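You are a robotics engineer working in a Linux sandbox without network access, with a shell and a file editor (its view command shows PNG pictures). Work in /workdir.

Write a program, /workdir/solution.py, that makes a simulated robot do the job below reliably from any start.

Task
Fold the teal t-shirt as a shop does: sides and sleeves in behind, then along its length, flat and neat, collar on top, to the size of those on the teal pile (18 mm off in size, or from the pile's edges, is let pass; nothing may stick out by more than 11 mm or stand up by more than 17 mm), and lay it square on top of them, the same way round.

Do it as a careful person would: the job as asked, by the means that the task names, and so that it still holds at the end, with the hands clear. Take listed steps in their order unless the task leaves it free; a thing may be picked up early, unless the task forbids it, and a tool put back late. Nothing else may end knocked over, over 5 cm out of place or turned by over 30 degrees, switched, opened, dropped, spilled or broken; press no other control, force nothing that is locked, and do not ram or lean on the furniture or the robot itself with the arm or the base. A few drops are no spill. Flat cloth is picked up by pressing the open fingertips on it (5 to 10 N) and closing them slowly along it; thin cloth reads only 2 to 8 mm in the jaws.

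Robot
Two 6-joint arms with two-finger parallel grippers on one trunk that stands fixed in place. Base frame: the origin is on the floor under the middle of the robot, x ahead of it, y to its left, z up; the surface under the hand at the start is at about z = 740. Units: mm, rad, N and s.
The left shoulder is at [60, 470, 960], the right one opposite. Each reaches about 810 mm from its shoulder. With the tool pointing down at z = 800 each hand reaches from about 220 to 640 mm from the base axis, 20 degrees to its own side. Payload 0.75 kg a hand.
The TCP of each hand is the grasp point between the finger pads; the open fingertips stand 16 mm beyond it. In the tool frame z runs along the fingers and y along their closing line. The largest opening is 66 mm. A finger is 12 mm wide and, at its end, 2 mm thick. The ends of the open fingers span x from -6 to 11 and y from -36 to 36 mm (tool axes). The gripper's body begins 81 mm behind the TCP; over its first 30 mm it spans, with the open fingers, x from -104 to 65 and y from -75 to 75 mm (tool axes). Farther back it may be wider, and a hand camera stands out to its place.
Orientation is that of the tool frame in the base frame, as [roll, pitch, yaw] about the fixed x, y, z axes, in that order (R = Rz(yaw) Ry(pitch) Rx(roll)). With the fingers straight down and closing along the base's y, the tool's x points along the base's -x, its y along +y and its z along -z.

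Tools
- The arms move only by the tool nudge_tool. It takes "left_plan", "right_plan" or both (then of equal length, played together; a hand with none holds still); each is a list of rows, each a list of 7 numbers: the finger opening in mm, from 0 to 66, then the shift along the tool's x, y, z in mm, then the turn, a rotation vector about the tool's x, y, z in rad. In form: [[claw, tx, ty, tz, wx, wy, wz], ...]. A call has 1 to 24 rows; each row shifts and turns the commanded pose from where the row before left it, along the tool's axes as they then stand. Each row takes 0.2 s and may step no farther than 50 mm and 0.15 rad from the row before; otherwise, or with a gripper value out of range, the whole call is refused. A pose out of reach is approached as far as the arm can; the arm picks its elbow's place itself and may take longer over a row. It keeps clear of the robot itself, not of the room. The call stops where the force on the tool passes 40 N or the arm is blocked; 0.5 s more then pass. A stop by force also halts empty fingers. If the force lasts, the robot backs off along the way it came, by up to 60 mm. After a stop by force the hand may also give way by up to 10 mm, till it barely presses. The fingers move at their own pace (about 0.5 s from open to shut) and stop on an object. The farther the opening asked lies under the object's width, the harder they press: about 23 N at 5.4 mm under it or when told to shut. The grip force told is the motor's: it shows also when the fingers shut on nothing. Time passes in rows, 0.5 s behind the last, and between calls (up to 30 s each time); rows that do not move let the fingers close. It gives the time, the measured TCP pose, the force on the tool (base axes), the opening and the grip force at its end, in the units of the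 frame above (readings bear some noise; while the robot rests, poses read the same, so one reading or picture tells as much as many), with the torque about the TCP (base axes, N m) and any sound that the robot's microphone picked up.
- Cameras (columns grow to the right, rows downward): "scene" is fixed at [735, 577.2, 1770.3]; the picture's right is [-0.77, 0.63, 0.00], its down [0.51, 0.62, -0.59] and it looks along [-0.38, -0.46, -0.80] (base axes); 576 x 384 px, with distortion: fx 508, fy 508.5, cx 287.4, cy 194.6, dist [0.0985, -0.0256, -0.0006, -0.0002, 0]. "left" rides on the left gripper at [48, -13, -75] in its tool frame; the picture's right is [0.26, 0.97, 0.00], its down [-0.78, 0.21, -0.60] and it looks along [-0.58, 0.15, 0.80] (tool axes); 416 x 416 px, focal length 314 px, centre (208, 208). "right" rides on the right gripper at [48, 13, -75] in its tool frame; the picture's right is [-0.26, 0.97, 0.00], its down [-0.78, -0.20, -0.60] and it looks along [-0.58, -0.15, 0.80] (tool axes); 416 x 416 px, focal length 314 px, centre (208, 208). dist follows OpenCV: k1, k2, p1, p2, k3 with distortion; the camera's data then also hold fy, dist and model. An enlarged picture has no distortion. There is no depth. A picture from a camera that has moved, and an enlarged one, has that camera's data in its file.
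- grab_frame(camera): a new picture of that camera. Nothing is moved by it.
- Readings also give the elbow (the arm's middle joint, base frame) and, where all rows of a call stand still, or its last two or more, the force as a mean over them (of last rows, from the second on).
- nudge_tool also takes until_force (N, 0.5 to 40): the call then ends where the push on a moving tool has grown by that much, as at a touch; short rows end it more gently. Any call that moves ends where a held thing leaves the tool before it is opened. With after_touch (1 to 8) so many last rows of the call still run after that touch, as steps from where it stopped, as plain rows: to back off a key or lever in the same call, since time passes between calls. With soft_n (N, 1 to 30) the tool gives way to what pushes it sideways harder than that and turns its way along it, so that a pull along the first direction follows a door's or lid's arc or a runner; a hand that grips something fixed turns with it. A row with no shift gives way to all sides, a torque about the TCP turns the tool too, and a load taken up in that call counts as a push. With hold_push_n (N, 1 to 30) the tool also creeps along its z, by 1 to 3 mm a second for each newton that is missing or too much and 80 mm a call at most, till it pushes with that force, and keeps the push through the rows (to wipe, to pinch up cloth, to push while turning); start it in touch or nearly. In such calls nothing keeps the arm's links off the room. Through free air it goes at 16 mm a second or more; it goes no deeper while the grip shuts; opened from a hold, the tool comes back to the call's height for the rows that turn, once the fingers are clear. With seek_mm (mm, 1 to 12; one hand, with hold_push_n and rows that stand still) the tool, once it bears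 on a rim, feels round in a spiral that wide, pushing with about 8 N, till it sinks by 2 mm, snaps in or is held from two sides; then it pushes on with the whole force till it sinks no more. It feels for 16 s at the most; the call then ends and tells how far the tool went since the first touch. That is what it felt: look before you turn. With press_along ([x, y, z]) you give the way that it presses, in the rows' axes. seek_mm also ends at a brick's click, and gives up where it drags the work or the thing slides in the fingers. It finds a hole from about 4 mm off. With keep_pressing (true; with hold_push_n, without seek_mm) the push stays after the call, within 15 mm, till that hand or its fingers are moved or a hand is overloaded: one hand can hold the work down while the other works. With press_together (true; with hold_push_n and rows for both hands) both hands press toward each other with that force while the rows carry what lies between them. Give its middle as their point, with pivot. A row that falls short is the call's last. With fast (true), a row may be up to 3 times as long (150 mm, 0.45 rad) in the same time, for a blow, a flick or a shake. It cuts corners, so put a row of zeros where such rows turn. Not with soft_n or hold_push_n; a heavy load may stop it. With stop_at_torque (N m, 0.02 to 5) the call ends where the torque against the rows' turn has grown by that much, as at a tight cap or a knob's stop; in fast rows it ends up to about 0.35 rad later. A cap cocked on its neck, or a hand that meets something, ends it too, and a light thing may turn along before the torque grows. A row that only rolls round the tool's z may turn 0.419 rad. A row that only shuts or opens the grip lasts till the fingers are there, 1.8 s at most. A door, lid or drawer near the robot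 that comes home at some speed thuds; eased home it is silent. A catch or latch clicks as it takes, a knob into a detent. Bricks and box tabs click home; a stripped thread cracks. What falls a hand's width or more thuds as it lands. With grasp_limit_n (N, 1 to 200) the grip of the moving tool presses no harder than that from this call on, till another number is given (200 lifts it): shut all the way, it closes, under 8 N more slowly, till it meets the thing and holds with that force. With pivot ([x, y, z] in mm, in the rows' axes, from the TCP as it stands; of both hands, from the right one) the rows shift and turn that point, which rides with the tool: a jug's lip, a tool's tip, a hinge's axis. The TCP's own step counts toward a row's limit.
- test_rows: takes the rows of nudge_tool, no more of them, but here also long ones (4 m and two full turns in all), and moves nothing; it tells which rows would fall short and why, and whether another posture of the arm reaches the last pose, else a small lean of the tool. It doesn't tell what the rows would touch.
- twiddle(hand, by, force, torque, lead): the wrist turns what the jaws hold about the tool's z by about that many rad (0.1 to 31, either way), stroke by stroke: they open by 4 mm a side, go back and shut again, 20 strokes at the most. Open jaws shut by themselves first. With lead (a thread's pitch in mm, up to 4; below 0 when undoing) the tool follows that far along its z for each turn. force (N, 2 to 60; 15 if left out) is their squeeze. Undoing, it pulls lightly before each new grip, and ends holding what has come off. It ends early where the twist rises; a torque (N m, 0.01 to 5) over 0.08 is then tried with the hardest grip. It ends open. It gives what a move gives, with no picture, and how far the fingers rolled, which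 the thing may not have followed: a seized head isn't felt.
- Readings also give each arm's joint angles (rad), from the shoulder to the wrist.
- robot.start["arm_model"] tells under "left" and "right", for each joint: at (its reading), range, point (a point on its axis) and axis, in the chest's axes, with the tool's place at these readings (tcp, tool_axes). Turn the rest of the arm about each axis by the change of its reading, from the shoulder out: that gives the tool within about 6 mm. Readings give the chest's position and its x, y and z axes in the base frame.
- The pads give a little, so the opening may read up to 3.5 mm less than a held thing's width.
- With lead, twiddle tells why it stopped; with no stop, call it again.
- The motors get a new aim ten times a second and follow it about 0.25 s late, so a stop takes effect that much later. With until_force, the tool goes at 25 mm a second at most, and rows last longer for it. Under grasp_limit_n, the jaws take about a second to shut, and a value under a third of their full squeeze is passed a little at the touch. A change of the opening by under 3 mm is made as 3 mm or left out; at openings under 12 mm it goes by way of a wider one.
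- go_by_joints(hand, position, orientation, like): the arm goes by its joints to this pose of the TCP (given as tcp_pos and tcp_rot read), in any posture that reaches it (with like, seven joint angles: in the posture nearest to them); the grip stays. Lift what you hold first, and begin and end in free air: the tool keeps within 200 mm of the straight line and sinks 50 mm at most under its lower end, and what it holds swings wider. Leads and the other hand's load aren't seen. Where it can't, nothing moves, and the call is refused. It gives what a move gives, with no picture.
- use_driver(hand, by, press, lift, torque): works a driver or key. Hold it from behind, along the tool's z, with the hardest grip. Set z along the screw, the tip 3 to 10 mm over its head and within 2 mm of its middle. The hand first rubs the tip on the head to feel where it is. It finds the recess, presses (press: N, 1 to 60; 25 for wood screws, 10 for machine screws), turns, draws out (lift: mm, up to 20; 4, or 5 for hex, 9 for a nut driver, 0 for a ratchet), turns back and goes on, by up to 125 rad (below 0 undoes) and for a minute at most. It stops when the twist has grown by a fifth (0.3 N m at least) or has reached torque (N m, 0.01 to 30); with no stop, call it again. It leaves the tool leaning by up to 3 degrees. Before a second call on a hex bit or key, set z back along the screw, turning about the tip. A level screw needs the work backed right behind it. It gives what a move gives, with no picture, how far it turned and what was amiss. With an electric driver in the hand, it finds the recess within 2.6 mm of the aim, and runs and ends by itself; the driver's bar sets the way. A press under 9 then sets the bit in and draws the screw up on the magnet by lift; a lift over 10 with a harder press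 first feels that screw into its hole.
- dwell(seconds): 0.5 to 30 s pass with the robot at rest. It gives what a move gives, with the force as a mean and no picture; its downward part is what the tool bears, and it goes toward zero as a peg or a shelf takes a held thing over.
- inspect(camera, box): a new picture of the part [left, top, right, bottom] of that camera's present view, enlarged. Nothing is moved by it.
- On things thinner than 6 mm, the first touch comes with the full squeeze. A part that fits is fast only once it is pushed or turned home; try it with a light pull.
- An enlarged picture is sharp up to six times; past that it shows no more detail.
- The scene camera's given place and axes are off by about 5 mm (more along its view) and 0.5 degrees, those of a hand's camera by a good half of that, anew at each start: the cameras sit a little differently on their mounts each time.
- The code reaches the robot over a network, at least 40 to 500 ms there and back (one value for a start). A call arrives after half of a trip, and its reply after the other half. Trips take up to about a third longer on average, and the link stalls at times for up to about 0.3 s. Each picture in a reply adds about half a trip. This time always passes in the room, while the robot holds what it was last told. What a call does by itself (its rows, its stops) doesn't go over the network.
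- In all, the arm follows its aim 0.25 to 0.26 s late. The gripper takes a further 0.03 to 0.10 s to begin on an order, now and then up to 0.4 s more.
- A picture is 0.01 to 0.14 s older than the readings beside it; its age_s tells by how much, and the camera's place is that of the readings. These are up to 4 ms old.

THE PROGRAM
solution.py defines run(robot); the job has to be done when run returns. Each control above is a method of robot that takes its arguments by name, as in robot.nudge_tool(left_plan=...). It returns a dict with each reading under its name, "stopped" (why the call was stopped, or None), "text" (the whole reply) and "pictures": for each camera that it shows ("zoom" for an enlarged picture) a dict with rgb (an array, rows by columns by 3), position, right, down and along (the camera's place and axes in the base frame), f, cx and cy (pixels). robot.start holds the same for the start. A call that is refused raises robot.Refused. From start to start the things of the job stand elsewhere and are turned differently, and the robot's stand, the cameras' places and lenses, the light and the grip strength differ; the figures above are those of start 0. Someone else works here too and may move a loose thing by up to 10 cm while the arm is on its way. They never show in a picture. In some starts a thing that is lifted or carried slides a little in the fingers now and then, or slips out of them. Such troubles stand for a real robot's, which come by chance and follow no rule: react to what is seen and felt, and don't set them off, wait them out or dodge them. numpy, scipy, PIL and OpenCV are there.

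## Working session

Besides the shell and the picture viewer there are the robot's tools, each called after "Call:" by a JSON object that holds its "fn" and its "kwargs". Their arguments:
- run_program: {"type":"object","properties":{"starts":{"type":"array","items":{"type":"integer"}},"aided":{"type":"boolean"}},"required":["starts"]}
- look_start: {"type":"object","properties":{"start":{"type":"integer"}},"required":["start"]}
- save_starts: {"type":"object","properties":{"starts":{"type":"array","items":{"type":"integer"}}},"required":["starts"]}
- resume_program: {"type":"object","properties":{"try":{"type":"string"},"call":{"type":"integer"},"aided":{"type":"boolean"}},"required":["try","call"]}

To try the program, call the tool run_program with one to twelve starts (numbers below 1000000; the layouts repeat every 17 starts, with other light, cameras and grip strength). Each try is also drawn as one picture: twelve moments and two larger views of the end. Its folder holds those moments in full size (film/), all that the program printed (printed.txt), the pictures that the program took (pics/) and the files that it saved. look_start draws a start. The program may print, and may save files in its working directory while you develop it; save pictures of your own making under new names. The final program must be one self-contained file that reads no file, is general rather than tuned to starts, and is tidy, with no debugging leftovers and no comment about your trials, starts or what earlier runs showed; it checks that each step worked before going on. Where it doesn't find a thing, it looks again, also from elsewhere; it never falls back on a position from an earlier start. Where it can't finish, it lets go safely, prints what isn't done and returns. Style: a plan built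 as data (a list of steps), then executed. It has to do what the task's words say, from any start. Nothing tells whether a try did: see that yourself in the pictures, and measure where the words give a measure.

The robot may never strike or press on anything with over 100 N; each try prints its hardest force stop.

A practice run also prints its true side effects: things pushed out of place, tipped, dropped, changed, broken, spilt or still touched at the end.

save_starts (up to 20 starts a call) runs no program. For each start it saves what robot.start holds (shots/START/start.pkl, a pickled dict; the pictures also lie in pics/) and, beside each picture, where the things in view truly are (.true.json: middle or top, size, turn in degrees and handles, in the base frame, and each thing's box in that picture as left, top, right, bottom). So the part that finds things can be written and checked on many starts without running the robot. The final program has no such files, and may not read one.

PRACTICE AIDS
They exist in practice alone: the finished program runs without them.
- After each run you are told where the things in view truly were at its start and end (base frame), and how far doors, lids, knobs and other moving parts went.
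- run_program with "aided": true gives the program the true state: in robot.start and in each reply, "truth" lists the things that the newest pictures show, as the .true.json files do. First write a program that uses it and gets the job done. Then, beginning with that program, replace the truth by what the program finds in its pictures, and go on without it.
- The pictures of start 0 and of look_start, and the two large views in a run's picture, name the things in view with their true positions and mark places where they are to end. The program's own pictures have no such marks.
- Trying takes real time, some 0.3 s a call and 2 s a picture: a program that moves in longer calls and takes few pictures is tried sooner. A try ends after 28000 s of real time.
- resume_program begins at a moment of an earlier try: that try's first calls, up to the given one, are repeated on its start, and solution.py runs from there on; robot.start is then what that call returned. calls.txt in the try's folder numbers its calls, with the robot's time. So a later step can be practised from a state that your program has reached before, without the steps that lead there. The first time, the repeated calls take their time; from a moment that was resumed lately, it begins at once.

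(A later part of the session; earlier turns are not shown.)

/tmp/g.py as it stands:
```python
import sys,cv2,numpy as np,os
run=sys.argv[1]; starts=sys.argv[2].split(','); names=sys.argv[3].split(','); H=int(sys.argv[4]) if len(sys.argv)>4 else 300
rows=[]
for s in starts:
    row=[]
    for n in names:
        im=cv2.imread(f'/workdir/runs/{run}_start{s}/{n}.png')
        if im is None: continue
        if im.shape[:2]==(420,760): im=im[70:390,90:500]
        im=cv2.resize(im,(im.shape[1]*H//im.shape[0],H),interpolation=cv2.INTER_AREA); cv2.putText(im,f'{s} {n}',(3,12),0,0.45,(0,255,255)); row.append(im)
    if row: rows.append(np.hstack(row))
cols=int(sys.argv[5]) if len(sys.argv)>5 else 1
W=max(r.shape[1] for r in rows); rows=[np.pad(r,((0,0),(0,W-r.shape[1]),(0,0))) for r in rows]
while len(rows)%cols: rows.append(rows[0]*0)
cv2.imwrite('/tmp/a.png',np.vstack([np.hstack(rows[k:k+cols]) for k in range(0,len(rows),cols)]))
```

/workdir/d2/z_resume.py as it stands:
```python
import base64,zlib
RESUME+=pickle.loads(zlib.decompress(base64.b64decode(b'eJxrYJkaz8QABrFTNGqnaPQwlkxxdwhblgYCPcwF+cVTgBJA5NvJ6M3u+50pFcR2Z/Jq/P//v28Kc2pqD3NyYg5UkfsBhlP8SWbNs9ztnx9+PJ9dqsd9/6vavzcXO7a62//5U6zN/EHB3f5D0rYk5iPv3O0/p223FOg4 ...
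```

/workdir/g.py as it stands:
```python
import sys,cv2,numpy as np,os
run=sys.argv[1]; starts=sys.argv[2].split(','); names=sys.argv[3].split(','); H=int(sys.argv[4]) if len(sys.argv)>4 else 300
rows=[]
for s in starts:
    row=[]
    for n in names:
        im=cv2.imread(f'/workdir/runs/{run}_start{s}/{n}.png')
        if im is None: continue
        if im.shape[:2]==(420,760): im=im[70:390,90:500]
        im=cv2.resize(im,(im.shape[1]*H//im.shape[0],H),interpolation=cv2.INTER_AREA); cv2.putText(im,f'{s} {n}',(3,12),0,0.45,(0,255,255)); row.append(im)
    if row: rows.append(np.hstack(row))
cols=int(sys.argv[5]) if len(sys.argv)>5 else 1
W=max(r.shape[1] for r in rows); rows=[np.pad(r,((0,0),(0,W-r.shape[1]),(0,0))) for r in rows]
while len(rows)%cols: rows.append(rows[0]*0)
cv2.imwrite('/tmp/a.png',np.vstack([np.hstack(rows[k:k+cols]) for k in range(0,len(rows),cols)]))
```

View /tmp/a.png

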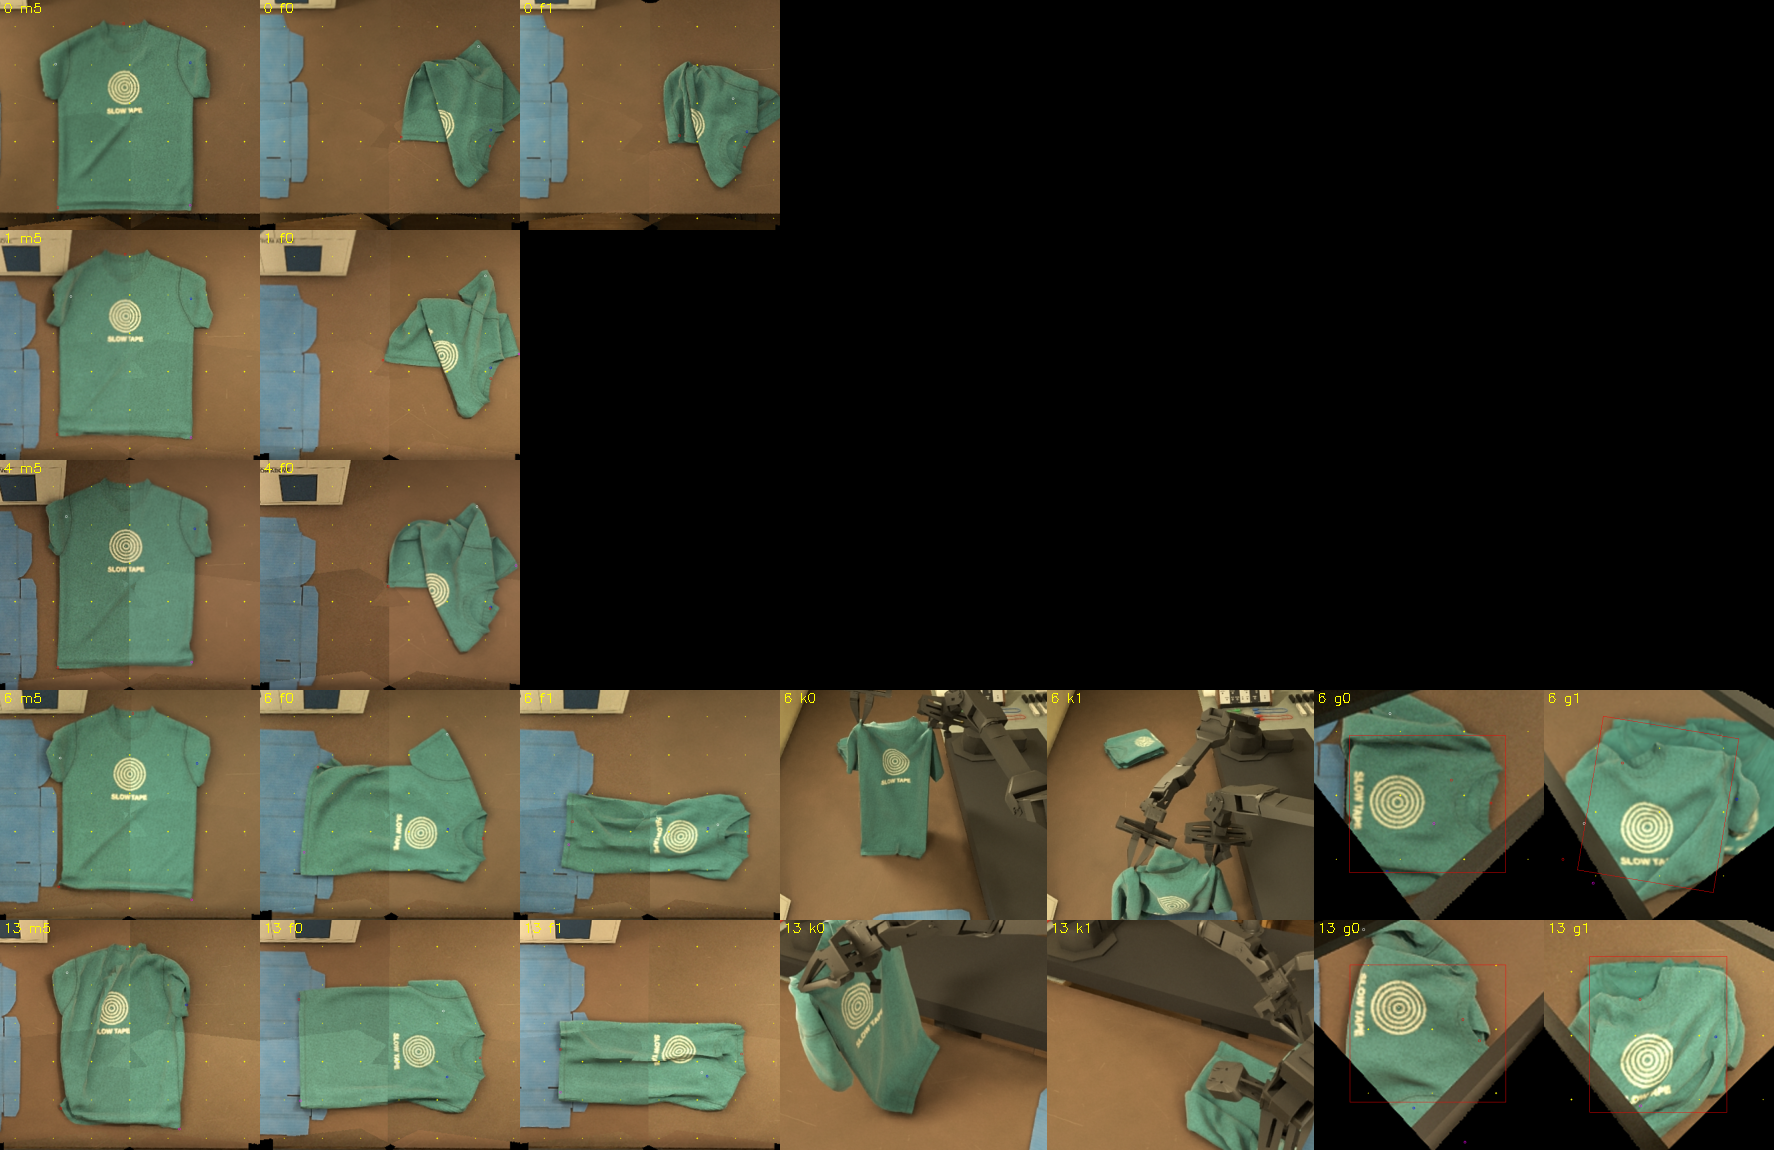

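```bash
cd /workdir; python3 g.py 015 6,13 f1,k0,k1,g0z 400 2>/dev/null; for s in 6 13; do echo == $s; grep -A40 -m1 STRIP runs/015_start$s/log.txt | grep -v "view" | cut -c1-330 | head -24; done
```

```text
== 6
STRIP [386.54921306  31.62711432] [0.00854329 0.99996351] [array([-2.51317727e-02,  9.63470449e+01]), array([ 2.62413951e-02, -9.63858230e+01])] -239.253546783034 237.839720286528
EDGES {'right': array([ 494.01297437, -156.55139442]), 'left': array([ 275.97643181, -154.68857625])}
 t 240.5   | l [ 288. -148.  836.] [ 0.09 -0.39 -1.57] err [8. 0. 4.] F [-2.6, 5.4, 0.2] gap 37.7 | r [ 496. -160.  834.] [-0.11  0.    1.55] err [ 6. -3.  2.] F [-3.9, -2.7, 0.3] gap 38.0
 t 241.8   | l [ 290. -152.  781.] [ 0.1  -0.4  -1.58] err [ 9. -4.  8.] F [-0.4, 0.7, 0.9] gap 37.7 | r [ 499. -157.  780.] [-0.1   0.    1.55] err [10. -1.  6.] F [0.8, 0.3, 0.9] gap 38.0
 t 243.7   | l [ 288. -154.  763.] [ 0.1  -0.42 -1.59] err [  3. -10.  12.] F [-1.9, 3.8, 4.7] gap 2.8 | r [ 483. -157.  759.] [-0.08  0.02  1.55] err [17. -1.  4.] F [4.0, 0.9, 9.6] gap 5.3
   pinch miss [ 8.01 -5.92  6.22  0.   -0.02 -0.01]
   pinch miss [-7.09 -0.16  1.57  0.02  0.02 -0.01]
GAPS [2.8, 5.3]
PAIR [ 385.68371764 -158.60850618] 191.33389626911972 3.1656763277184172
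 t 247.1   | l [ 294. -147. 1125.] [ 0.41 -0.73 -1.62] err [ 12.  -3. -21.] F [0.7, -0.8, -1.9] gap 2.8 | r [ 485. -159. 1136.] [0.19 0.25 1.52] err [  6.   1. -15.] F [1.6, 1.7, -0.4] gap 4.9
  TRUTH {'centre': [402.0, -125.0, 946.0], 'corners': [[251.0, -162.0, 957.0], [525.0, -172.0, 1011.0], [522.0, -21.0, 742.0], [336.0, 12.0, 742.0]], 'top_z': 1137.0, 'own_corners': [[451.0, -41.0, 742.0], [389.0, -28.0, 742.0], [304.0, -186.0, 969.0], [526.0, -170.0, 1000.0]], 'lies_open': 0.24, 'neck': [397.0, -195.0, 1108.0]}
 t 250.4   | l [ 295.  123. 1034.] [ 0.14  0.01 -1.62] err [ 7. -6. -6.] F [2.7, -3.6, 0.7] gap 2.8 | r [ 483.  112. 1028.] [0.43 0.8  1.52] err [ 4. -4. -6.] F [-4.2, -4.4, -1.7] gap 5.0
 t 252.2   | l [295. 191. 939.] [ 0.13 -0.   -1.62] err [ 6. -4. -4.] F [1.6, -2.2, -0.5] gap 2.8 | r [483. 176. 927.] [0.51 1.   1.52] err [ 4. -4. -7.] F [-5.0, -4.8, 0.7] gap 5.0
  TRUTH {'centre': [396.0, 166.0, 811.0], 'corners': [[240.0, 226.0, 786.0], [381.0, -29.0, 750.0], [491.0, 27.0, 742.0], [531.0, 258.0, 814.0]], 'top_z': 944.0, 'own_corners': [[428.0, 30.0, 743.0], [356.0, 53.0, 741.0], [275.0, 178.0, 792.0], [535.0, 202.0, 814.0]], 'lies_open': 0.3, 'neck': [397.0, 167.0, 896.0]}
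 t 256.1   | l [295. -10. 772.] [ 0.14  0.   -1.62] err [ 8. -1.  0.] F [0.0, 3.3, 1.3] gap 2.8 | r [487. -11. 776.] [0.04 0.2  1.52] err [4. 3. 4.] F [-0.5, 0.8, 0.7] gap 4.7
 t 257.0   | l [289. -12. 770.] [ 0.14 -0.   -1.62] err [10. -4. -1.] F [1.1, -1.5, -0.5] gap 2.8 | r [482. -17. 759.] [0.03 0.19 1.52] err [ 3.  0. -8.] F [5.2, 5.2, 1.4] gap 4.7
 t 258.5   | l [273. -10. 763.] [ 0.13  0.01 -1.62] err [ 9. -2. -8.] F [1.2, -3.3, -0.9] gap 37.6 | r [496. -19. 766.] [0.05 0.2  1.51] err [ 4. -2. -2.] F [-5.3, -4.9, 2.1] gap 37.6
 t 260.0   | l [272.  -8. 888.] [ 0.13  0.02 -1.61] err [  7.   1. -14.] F [0.8, 0.3, -1.3] gap 37.6 | r [494. -20. 876.] [0.06 0.22 1.52] err [  1.  -3. -21.] F [0.1, -0.2, -1.9] gap 37.6
 t 265.6   | l [ 371.   14. 1083.] [ 0.45 -0.53  0.92] err [  5.  -5. -10.] F [1.9, -4.1, 0.7] gap 37.6 | r [ 418. -188. 1039.] [0.26 0.22 0.86] err [ 5.  1. -5.] F [2.6, 2.8, 0.8] gap 37.6
 t 268.2   | l [ 413.   25. 1136.] [ 0.58 -0.75  1.97] err [  6.  -5. -10.] F [2.3, -2.5, 0.6] gap 37.6 | r [ 384. -260. 1077.] [0.33 0.22 0.59] err [ 4.  0. -3.] F [2.3, 2.3, 1.1] gap 37.6
  TRUTH {'centre': [395.0, 85.0, 755.0], 'corners': [[228.0, 147.0, 754.0], [276.0, -20.0, 754.0], [482.0, -37.0, 750.0], [528.0, 182.0, 760.0]], 'top_z': 793.0, 'own_corners': [[424.0, 20.0, 742.0], [356.0, 47.0, 741.0], [281.0, 121.0, 749.0], [528.0, 116.0, 741.0]], 'lies_open': 0.35, 'neck': [388.0, -42.0, 753.0]}
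STRIP [403.01340569  74.7196807 ] [0.34754846 0.93766202] [array([-7.27407850e-02,  1.46286395e+02]), array([  -0.41915927, -141.23290426])] -125.86766319447935 139.58876876878497
 t 274.8   | l [ 387.  236. 1049.] [ 0.32 -0.26 -0.87] err [ 6. -6. -5.] F [2.5, -2.0, 0.8] gap 37.6
 t 275.7   | l [ 386.  244. 1045.] [ 0.32 -0.24 -0.99] err [ 6. -6. -5.] F [1.8, -1.4, 0.6] gap 37.6
== 13
STRIP [393.89600003 120.68800869] [0.03628427 0.99934151] [array([-1.10532493e-02,  1.06829035e+02]), array([ 1.50320812e-02, -1.07026118e+02])] -241.54740072741427 235.99300526015864
EDGES {'right': array([275.83125506, -64.69757353]), 'left': array([499.89532598, -72.83293214])}
 t 228.2   | l [493. -40. 843.] [ 0.16 -1.04 -1.48] err [7. 3. 4.] F [-2.3, 2.0, 1.0] gap 38.0 | r [289. -68. 850.] [0.1  0.03 1.41] err [ 6. -3.  3.] F [-1.9, -2.0, 1.1] gap 38.0
 t 229.3   | l [500. -55. 769.] [ 0.17 -1.05 -1.59] err [8. 4. 4.] F [-3.1, 2.4, 1.8] gap 38.0 | r [288. -63. 782.] [0.11 0.01 1.53] err [7. 2. 8.] F [0.6, 0.4, 0.9] gap 38.0
 t 231.1   | l [495. -63. 762.] [ 0.2  -1.08 -1.59] err [25. -1. 13.] F [4.6, -1.5, 8.7] gap 0.0 | r [287. -64. 757.] [0.11 0.01 1.54] err [1. 3. 4.] F [-4.3, -3.4, 10.6] gap 3.6
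   pinch miss [ 2.96 -3.98 12.39  0.03 -0.02  0.02]
   pinch miss [ 7.05  0.55 -0.61  0.01  0.02  0.01]
GAPS [0.0, 3.6]
 t 232.5   | l [490. -66. 763.] [ 0.15 -1.06 -1.6 ] err [ 4. -7. -3.] F [-3.7, 2.3, 4.0] gap 38.0
 t 234.3   | l [486. -59. 763.] [ 0.19 -1.09 -1.61] err [19. -8.  8.] F [4.4, -4.2, 9.3] gap 0.0
   pinch miss [ 0.17 -0.59 13.31  0.02 -0.03 -0.  ]
GAPS [0.0, 3.6]
 t 235.6   | l [489. -63. 762.] [ 0.16 -1.06 -1.6 ] err [ 9. -5. -3.] F [-3.2, 3.5, 4.7] gap 38.0
 t 237.4   | l [482. -58. 763.] [ 0.19 -1.09 -1.6 ] err [25. -5.  7.] F [5.7, -2.4, 10.5] gap 1.7
   pinch miss [ 2.02  0.6  13.36  0.03 -0.03  0.  ]
GAPS [1.7, 3.6]
PAIR [387.01088745 -67.84526926] 194.72223165432132 -0.040533393537453444
 t 240.6   | l [ 488. -104. 1110.] [ 0.53 -0.92 -1.59] err [ 11.  -8. -33.] F [2.0, -2.3, 0.1] gap 1.7 | r [ 289. -107. 1147.] [ 0.14 -0.02  1.55] err [ 4. -5. -6.] F [-0.5, -1.6, -1.8] gap 3.4
  TRUTH {'centre': [379.0, -78.0, 934.0], 'corners': [[236.0, 15.0, 741.0], [234.0, -122.0, 1012.0], [508.0, -135.0, 991.0], [446.0, 31.0, 752.0]], 'top_z': 1145.0, 'own_corners': [[379.0, 10.0, 745.0], [265.0, 3.0, 741.0], [305.0, -124.0, 1035.0], [515.0, -52.0, 912.0]], 'lies_open': 0.24, 'neck': [413.0, -148.0, 1096.0]}
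 t 243.3   | l [ 503.  170. 1031.] [-0.04 -0.08 -1.59] err [ 8. -6. -9.] F [-5.1, 4.1, -2.0] gap 1.7 | r [ 299.  163. 1034.] [0.38 0.63 1.55] err [ 7. -9. -3.] F [-1.1, -6.1, -1.9] gap 3.4
 t 245.0   | l [506. 234. 927.] [-0.16  0.   -1.59] err [  7.  -6. -17.] F [3.3, -1.9, 0.5] gap 1.7 | r [303. 228. 936.] [0.43 0.81 1.54] err [ 9. -8. -2.] F [0.0, -1.0, 0.1] gap 3.4
  TRUTH {'centre': [394.0, 205.0, 795.0], 'corners': [[222.0, 51.0, 762.0], [471.0, 63.0, 753.0], [558.0, 267.0, 770.0], [232.0, 272.0, 799.0]], 'top_z': 942.0, 'own_corners': [[394.0, 36.0, 745.0], [230.0, 50.0, 756.0], [316.0, 234.0, 832.0], [539.0, 266.0, 741.0]], 'lies_open': 0.37, 'neck': [417.0, 214.0, 864.0]}
 t 248.2   | l [501.  35. 760.] [ 0.   -0.14 -1.59] err [12. -3. -4.] F [2.4, -1.1, 7.4] gap 1.7 | r [293.  40. 760.] [ 0.15 -0.01  1.56] err [ 3. -3. -3.] F [1.7, 4.1, 1.7] gap 3.4
 t 249.2   | l [493.  39. 760.] [ 0.   -0.15 -1.59] err [14. -3. -8.] F [2.0, -1.3, 5.2] gap 1.7 | r [293.  39. 762.] [ 0.14 -0.02  1.55] err [ 6. -8. -5.] F [0.2, -1.4, 0.5] gap 3.4
```

View /tmp/a.png

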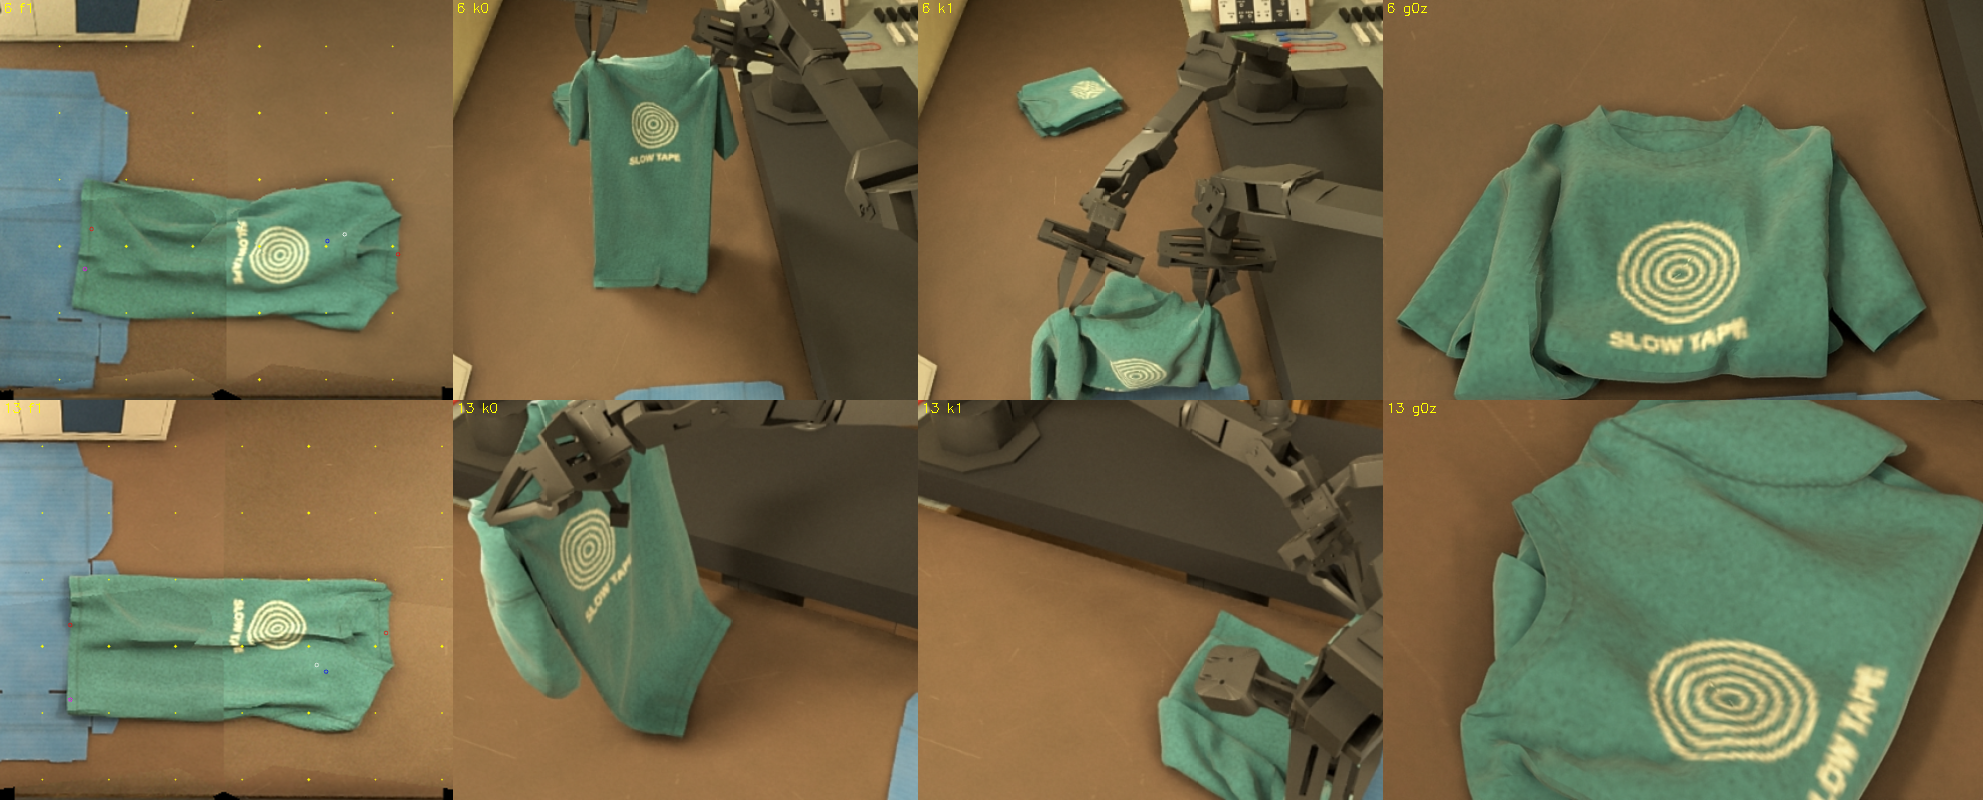

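```bash
cd /workdir; ls; ls d2 runs; wc -l d2/*.py; cat b.sh; cat d2/a_kin.py
```

```text
__pycache__
b.sh
d2
dev
g.py
gaps.py
ld.py
mk.sh
mock.py
mont.py
pics
r.py
runs
shots
solution.py
start0
d2:
a_kin.py
b_arms.py
c_view.py
d_shape.py
dev.py
e10.py
e11.py
e12.py
e5.py
e6.py
e7.py
e8.py
e9.py
f_help.py
g_pile.py
z_resume.py

runs:
002_start4
003_start0
004_start0
005_start0
005_start1
005_start15
005_start4
005_start6
005_start7
006_start0
006_start11
006_start13
006_start2
006_start8
006_start9
007_start0
007_start11
007_start13
007_start9
008_start0
008_start11
008_start13
008_start2
008_start8
008_start9
009_start0
009_start13
009_start4
009_start7
009_start9
010_start0
011_start13
012_start0
012_start1
012_start11
012_start13
012_start15
012_start16
012_start2
012_start4
012_start5
012_start6
012_start7
012_start9
013_start0
013_start1
013_start11
013_start13
013_start15
013_start16
013_start3
013_start4
013_start5
013_start6
013_start7
013_start9
014_start0
014_start1
014_start11
014_start13
014_start15
014_start16
014_start3
014_start4
014_start5
014_start6
014_start7
014_start9
015_start0
015_start1
015_start11
015_start13
015_start15
015_start16
015_start2
015_start4
015_start5
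015_start6
015_start7
015_start9
  161 d2/a_kin.py
  107 d2/b_arms.py
  195 d2/c_view.py
   18 d2/d_shape.py
   53 d2/dev.py
  127 d2/e10.py
  102 d2/e11.py
  141 d2/e12.py
   43 d2/e5.py
   50 d2/e6.py
   31 d2/e7.py
  103 d2/e8.py
  123 d2/e9.py
   67 d2/f_help.py
   39 d2/g_pile.py
    2 d2/z_resume.py
 1362 total
#!/bin/bash
cd /workdir; ./mk.sh d2/a_kin.py d2/c_view.py d2/b_arms.py d2/d_shape.py d2/dev.py d2/z_resume.py d2/f_help.py "$@"
import numpy as np
import cv2
from scipy import ndimage, optimize
from scipy.spatial.transform import Rotation

HANDS = ('left', 'right')
UP = np.array([0., 0., 1.])
TABLE = 740.
SHOULDER = {'left': np.array([60., 470., 960.]), 'right': np.array([60., -470., 960.])}
UPPER_ARM, FOREARM, WRIST, BEND = 305.85, 300., 199.7, 0.196
LIMITS = np.array([[-2.95, 2.95], [-1.7, 1.16], [0.58, 3.], [-2.3, 2.3], [0.15, 2.1], [-2.9, 2.9]])
FINGERTIP, OPEN = 16., 66.
CAMERA = {'left': (np.array([48., -13., -75.]), np.array([[.26, .97, 0.], [-.78, .21, -.6], [-.58, .15, .8]]).T),
          'right': (np.array([48., 13., -75.]), np.array([[-.26, .97, 0.], [-.78, -.2, -.6], [-.58, -.15, .8]]).T)}


def unit(v):
    v = np.asarray(v, float)
    return v / max(np.linalg.norm(v), 1e-9)


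def way(angle):
    return np.array([np.cos(angle), np.sin(angle)])


def angle_of(v):
    return float(np.arctan2(v[1], v[0]))


def across(v):
    return np.array([-v[1], v[0]])


def wrap(angle):
    return (angle + np.pi) % (2 * np.pi) - np.pi


def turn(vector):
    return Rotation.from_rotvec(vector).as_matrix()


def at(xy, height):
    return np.array([xy[0], xy[1], TABLE + height])


def azimuth(hand, p):
    return angle_of(np.asarray(p[:2]) - SHOULDER[hand][:2])


def pose(p, lean=(0., 0.), yaw=0.):
    """A tool pose as six numbers: its place, the way its fingers lean from straight down, and its yaw."""
    return np.array([*p, *lean, yaw], float)


def axes(q):
    return turn([q[4], -q[3], 0.]) @ turn([0., 0., q[5]]) @ np.diag([-1., 1., -1.])


def pose_of(hand, p, rot):
    z = rot[:, 2]
    lean = unit(z[:2]) * np.arccos(np.clip(-z[2], -1, 1))
    y = turn([lean[1], -lean[0], 0.]).T @ rot[:, 1]
    ahead = azimuth(hand, p - WRIST * z)
    return pose(p, lean, ahead + wrap(angle_of(y) - np.pi / 2 - ahead))


def joints(hand, q):
    """The arm's joint angles at a pose, or None beyond its reach."""
    rot = axes(q)
    w = q[:3] - rot[:, 2] * WRIST - SHOULDER[hand]
    d = np.linalg.norm(w)
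    if not 60 < d < UPPER_ARM + FOREARM - 0.5:
        return None
    rise = np.arctan2(w[2], np.hypot(w[0], w[1]))
    upper = rise + np.arccos((UPPER_ARM ** 2 + d * d - FOREARM ** 2) / (2 * UPPER_ARM * d))
    fore = rise - np.arccos((FOREARM ** 2 + d * d - UPPER_ARM ** 2) / (2 * FOREARM * d))
    m = (turn([0., 0., angle_of(w)]) @ turn([0., -fore, 0.])).T @ rot @ np.array([[0, 0, -1.], [0, 1, 0], [1, 0, 0]])
    wrist = np.arctan2(m[1, 0], -m[2, 0]), np.arccos(np.clip(m[0, 0], -1, 1)), np.arctan2(m[0, 1], m[0, 2])
    return np.array([angle_of(w), np.pi / 2 - upper - BEND, upper + BEND - fore, *wrist])


def tool_at(shoulder, j):
    """The TCP's place and axes at these joint angles; takes one posture or many."""
    base, upper, fore = j[..., 0], j[..., 1] + BEND, j[..., 1] + j[..., 2] - np.pi / 2
    out = UPPER_ARM * np.sin(upper) + FOREARM * np.cos(fore)
    wrist = np.stack([out * np.cos(base), out * np.sin(base), UPPER_ARM * np.cos(upper) - FOREARM * np.sin(fore)], -1)
    rot = (Rotation.from_euler('ZY', np.stack([base, fore], -1)) * Rotation.from_euler('XYX', j[..., 3:])).as_matrix()
    rot = rot @ np.array([[0, 0, 1.], [0, 1, 0], [-1, 0, 0]])
    return shoulder + wrist + WRIST * rot[..., 2], rot


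def shifted(hand, q, offsets):
    """The pose that the tool has if the joints stand off by these angles."""
    j = joints(hand, q)
    if j is None:
        return q
    moved = pose_of(hand, *tool_at(SHOULDER[hand], j + offsets))
    moved[5] = q[5] + wrap(moved[5] - q[5])
    return moved


def reaches(hand, q):
    j = joints(hand, q)
    return j is not None and np.minimum(j - LIMITS[:, 0], LIMITS[:, 1] - j).min() > 0


def spare(hand, q):
    """The least angle that any joint has to spare at a pose; below zero out of reach."""
    j = joints(hand, q)
    return -9. if j is None else np.minimum(j - LIMITS[:, 0], LIMITS[:, 1] - j).min()


def leaning_out(hand, xy, posed):
    """The first pose that the arm reaches as the lean that is added to it grows outward."""
    outward, best = way(azimuth(hand, xy)), None
    for extra in np.arange(0., 2.2, 0.02):
        q = posed(extra * outward)
        j = joints(hand, q)
        if j is not None and j[1] < LIMITS[1, 1] and j[2] > LIMITS[2, 0] and j[4] < LIMITS[4, 1]:
            return q
    return posed(0. * outward)


def within_reach(hand, q):
    """The pose, leaning outward as far as the arm needs to get there."""
    return leaning_out(hand, q, lambda extra: pose(q[:3], q[3:5] + extra, q[5]))


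def fingers_at(hand, xy, height, yaw, lean=(0., 0.)):
    """The pose with the fingertips at this place, leaning outward as far as the arm needs."""
    def posed(extra):
        q = pose(at(xy, height), lean + extra, yaw)
        return q - pose(FINGERTIP * axes(q)[:, 2])
    return leaning_out(hand, xy, posed)


def looking(hand, eye, target, down):
    """The pose that puts a hand's camera at eye, looking at target, with the picture's bottom toward down."""
    along = unit(np.asarray(target, float) - eye)
    down = np.append(down, 0.)
    down = unit(down - along * (down @ along))
    u, _, v = np.linalg.svd(CAMERA[hand][1])
    rot = np.column_stack([np.cross(down, along), down, along]) @ (u @ v).T
    return pose_of(hand, np.asarray(eye, float) - rot @ CAMERA[hand][0], rot)


def pinch_pose(hand, xy, line, height=0., yaw_near=None, lean_along=None):
    """Fingertips level at xy, closing across line, leaning along it as little as reach allows."""
    ahead = azimuth(hand, xy)
    near = ahead if yaw_near is None else yaw_near
    yaws = sorted((ahead + wrap(angle_of(line) + k * np.pi - ahead) for k in (0, 1)), key=lambda a: abs(a - near))
    for tilt in np.arange(0., 0.9, 0.05):
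        for yaw in yaws:
            for lean in (tilt, -tilt) if tilt < 0.56 else (tilt,):
                q = pose(at(xy, height), way(yaw) * lean, yaw)
                q[:3] -= FINGERTIP * axes(q)[:, 2]
                if reaches(hand, q + pose([0, 0, 60])) and reaches(hand, q + pose([0, 0, -15])):
                    return q
    return None
```

```bash
cd /workdir; cat d2/b_arms.py d2/dev.py d2/z_resume.py | cut -c1-220
```

```text
CLOSING = ((0, 1), (0, 1), (0.2, 1), (0.55, 0.7), (0.9, 0.35), (1, 0))


class Trouble(Exception):
    """A step did not have its effect."""


def twist(a, b):
    return 20 * Rotation.from_matrix(axes(a).T @ axes(a + (b - a) / 20)).magnitude()


def apart(a, b):
    return np.linalg.norm((a - b)[:3]) + 200 * Rotation.from_matrix(axes(a).T @ axes(b)).magnitude()


class Arms:
    """Moves the hands along true poses in the base frame, and looks through their cameras."""

    def __init__(self, robot):
        self.robot, self.reading, self.calibration = robot, robot.start, Calibration()
        self.command = {h: self.read(h) for h in HANDS}
        self.gap = {h: OPEN if self.reading[h + '_finger_gap'] > 15 else 0. for h in HANDS}

    def read(self, hand):
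        rot = Rotation.from_euler('xyz', self.reading[hand + '_tcp_rot']).as_matrix()
        return pose_of(hand, np.array(self.reading[hand + '_tcp_pos'], float), rot)

    def where(self, hand):
        return shifted(hand, self.read(hand), self.calibration.offsets(hand))

    def aim(self, hand, rise=0.):
        return shifted(hand, self.command[hand], self.calibration.offsets(hand)) + pose([0, 0, rise])

    def command_for(self, hand, q):
        return shifted(hand, within_reach(hand, q), -self.calibration.offsets(hand))

    def holds(self, hand):
        return self.gap[hand] == 0 and self.reading[hand + '_finger_gap'] > 0.5

    def view(self, hand):
        view = View(hand, self.robot.grab_frame(camera=hand)['pictures'][hand], self.read(hand))
        self.calibration.correct([view])
        lag = (self.read(hand) - self.command[hand])[:3]
        self.command[hand][:3] += lag - np.clip(lag, -10, 10)
        keep_view(view)  # DEV
        return view

    def play(self, tracks, **options):
        """Plays equally long lists of (commanded pose, gap), one for each hand named."""
        count, done, short = len(next(iter(tracks.values()))), 0, 0
        while done < count:
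            size, plans = min(24, count - done), {}
            for hand, track in tracks.items():
                before, rows = self.command[hand], []
                for q, gap in track[done:done + size]:
                    rot = axes(before)
                    rows.append([float(v) for v in (gap, *(rot.T @ (q - before)[:3]),
                                                    *Rotation.from_matrix(rot.T @ axes(q)).as_rotvec())])
                    before = q
                plans[hand + '_plan'] = rows
            self.reading = self.robot.nudge_tool(**plans, **options)
            off = [max(apart(self.read(h), track[done + k][0]) for h, track in tracks.items()) for k in range(size)]
            last = size - 1 if off[-1] < 60 else int(np.argmin(off))
            for hand, track in tracks.items():
                self.command[hand], self.gap[hand] = track[done + last][0].copy(), track[done + last][1]
            note_move(self, tracks, off[-1])  # DEV
            short += off[-1] >= 60
            if self.reading['stopped'] or short > 2:
                self.command.update({h: self.read(h) for h in tracks})
                raise Trouble(self.reading['stopped'] or 'a hand fell short of its aim')
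            done += last + 1

    def move(self, step=45., gaps=None, rest=0, **paths):
        """Takes the hands together through lists of poses; the fingers go to gaps as they set off."""
        gaps = {h: (gaps or {}).get(h, self.gap[h]) for h in paths}
        paths = {h: [self.aim(h)] + list(np.atleast_2d(p)) for h, p in paths.items()}
        tracks = {h: [(self.command[h], gaps[h])] for h in paths}
        for leg in range(len(next(iter(paths.values()))) - 1):
            ends = {h: (p[leg], p[leg + 1]) for h, p in paths.items()}
            count = 1 + int(max(max(np.linalg.norm((b - a)[:3]) / step, twist(a, b) / 0.125) for a, b in ends.values()))
            for k in range(1, count + 1):
                pairs = {h: (tracks[h][-1][0], self.command_for(h, a + (b - a) * k / count)) for h, (a, b) in ends.items()}
                parts = 1 + int(max(max(np.linalg.norm((b - a)[:3]) / 49, twist(a, b) / 0.142) for a, b in pairs.values()))
                for hand, (a, b) in pairs.items():
                    tracks[hand] += [(a + (b - a) * i / parts, gaps[hand]) for i in range(1, parts + 1)]
        self.play({h: track[1:] + track[-1:] * rest for h, track in tracks.items()})

    def settle(self, **goals):
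        """Makes up for what the soft joints leave between the hands and their goals."""
        self.move(**{h: self.aim(h) + pose(np.clip((q - self.where(h))[:3], -20, 20)) for h, q in goals.items()})

    def pinch(self, width, push=7., creep=None, **poses):
        """Presses the open fingertips on the cloth under the poses and closes them along it."""
        self.move(gaps=dict.fromkeys(poses, width), **{h: [q + pose([0, 0, 75]), q + pose([0, 0, 16])] for h, q in poses.items()})
        goals = {h: self.command[h] + (q - self.where(h)) * [1, 1, 1, 0, 0, 0] + pose([0, 0, 3]) for h, q in poses.items()}
        down = unit(sum(axes(goal).T @ -UP for goal in goals.values()))
        try:
            drift = {h: pose([*(creep or {}).get(h, (0, 0)), 0]) for h in poses}
            self.play({h: [(goal + drift[h] * gone, width * share) for gone, share in CLOSING] for h, goal in goals.items()},
                      hold_push_n=push, press_along=[float(v) for v in down])
        except Trouble:
            log('   RECLOSE')  # DEV
            self.play({h: [(self.command[h] - pose([0, 0, 10]), 0.)] * 3 for h in goals})
        for hand in poses:
            self.command[hand][2] = self.read(hand)[2] - 10
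            log('   pinch miss', (self.where(hand) - poses[hand]).round(2))  # DEV

import pickle, time
def log(*a):
    with open('log.txt','a') as f: print(*a,file=f)
CENTRES=[(481,137),(368,-62),(354,35),(353,-45),(352,-45),(439,-117),(393,-25),(523,88),(456,96),(423,118),(534,77),(432,64),(552,118),(475,42),(473,42),(490,-160),(544,92)]
BOX=[(433,480),(333,380),(333,480),(333,380),(333,380),(383,330),(383,330),(433,530),(433,430),(433,480),(433,530),(433,480),(433,480),(383,430),(383,430),(433,280),(433,480)]
def layout(t): return int(np.argmin(np.linalg.norm(np.array(CENTRES)-t['centre'][:2],axis=1)))
MEM={}; RESUME=[]
def restore(a):
    r=a.robot.start
    if r['time_s']<1: return False
    st=min(RESUME,key=lambda e:np.abs(np.array(e['pos'])-[r[h+'_tcp_pos'] for h in HANDS]).sum()+abs(e['t']-r['time_s']))
    log('RESTORE',st['t'],r['time_s'],st['pos'],[r[h+'_tcp_pos'] for h in HANDS])
    a.calibration.values=np.array(st['cal']); MEM.update(st['mem'])
    if st.get('cmd'): a.command={h:np.array(v) for h,v in st['cmd'].items()}; a.gap=dict(st['gap'])
    return True
def note_move(s,tracks,off):
    r=s.reading
    with open('states.pkl','ab') as f: pickle.dump(dict(t=r['time_s'],pos=[list(r[h+'_tcp_pos']) for h in HANDS],cal=s.calibration.values.tolist(),cmd={h:v.tolist() for h,v in s.command.items()},gap=dict(s.gap),mem=MEM),
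    log(' t',r['time_s'],r['stopped'] or '','SHORT' if off>=60 else '',*[f"| {h[0]} {s.where(h)[:3].round(0)} {s.where(h)[3:].round(2)} err {(s.read(h)-s.command[h])[:3].round(0)} F {r[h+'_ft_force']} gap {r[h+'_finger_g
    if off>=60 or r['stopped']: log('   TEXT',r['text'][:420].replace(chr(10),' / '))
KEPT=[]
def keep_view(v):
    KEPT.append({k:x for k,x in v.__dict__.items() if k not in ('colours','clear')})
    with open('views.pkl','ab') as f: pickle.dump(KEPT[-1],f)
    log('  view',len(KEPT)-1,v.hand)
def shirt_of(r):
    for t in r.get('truth') or []:
        if t['name']=='teal t-shirt': return t
def tell(robot,cams=('scene','left','right')):
    for c in cams:
        t=shirt_of(robot.grab_frame(camera=c))
        if t:
            log('  TRUTH',{k:t[k] for k in t if k not in ('name','box','handles')}); return t
def slabs(robot,cams=('right',)):
    for c in cams:
        for t in robot.grab_frame(camera=c).get('truth') or []:
            if t['name']=='folded teal t-shirt': log('  SLAB',{k:t[k] for k in t if k not in ('name','box','handles')})
def draw(views,name=None,height=0.,pts=(),polys=(),box=None,zoom=1):
    out=np.zeros(MAP_SHAPE+(3,),'u1'); W=np.zeros(MAP_SHAPE)
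    for v in views:
        seen=v.from_above(height)[3]; w=seen/(np.linalg.norm(MAP-v.eye[:2],axis=2)+0.35*(v.eye[2]-TABLE))
        im=cv2.remap(np.ascontiguousarray(v.rgb),v.pixels(MAP,height),None,cv2.INTER_LINEAR); b=w>W; out[b]=im[b]; W[b]=w[b]
    out=cv2.resize(out,None,fx=zoom,fy=zoom,interpolation=cv2.INTER_CUBIC)
    c=lambda p:tuple(int(round((t+.5)*zoom-.5)) for t in cell_of(p[:2])[::-1])
    for x in range(200,900,100):
        for y in range(-800,600,100): cv2.circle(out,c((x,y)),1 if y and x!=400 else 2,(255,255,0),-1)
    for k,p in enumerate(pts): cv2.circle(out,c(p),3,[(255,0,0),(255,0,255),(0,0,255),(255,255,255)][k%4],1)
    for k,P in enumerate(polys): cv2.polylines(out,[np.array([c(p) for p in P],'i4')],True,[(255,0,0),(255,0,255),(0,0,255)][k%3],1)
    if box is not None:
        (i0,j0),(i1,j1)=(np.clip(cell_of(b),0,None).astype(int)*zoom for b in (box[:2],box[2:])); out=out[i0:i1,j0:j1]
    out=np.ascontiguousarray(out[::-1,::-1])
    if name: cv2.imwrite(name,out[...,::-1])
    return out
import base64,zlib
RESUME+=pickle.loads(zlib.decompress(base64.b64decode(b'eJxrYJkaz8QABrFTNGqnaPQwlkxxdwhblgYCPcwF+cVTgBJA5NvJ6M3u+50pFcR2Z/Jq/P//v28Kc2pqD3NyYg5UkfsBhlP8SWbNs9ztnx9+PJ9dqsd9/6vavzcXO7a62//5U6zN/EHB3f5D0rYk5iPv3O0/p223FOg4
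```

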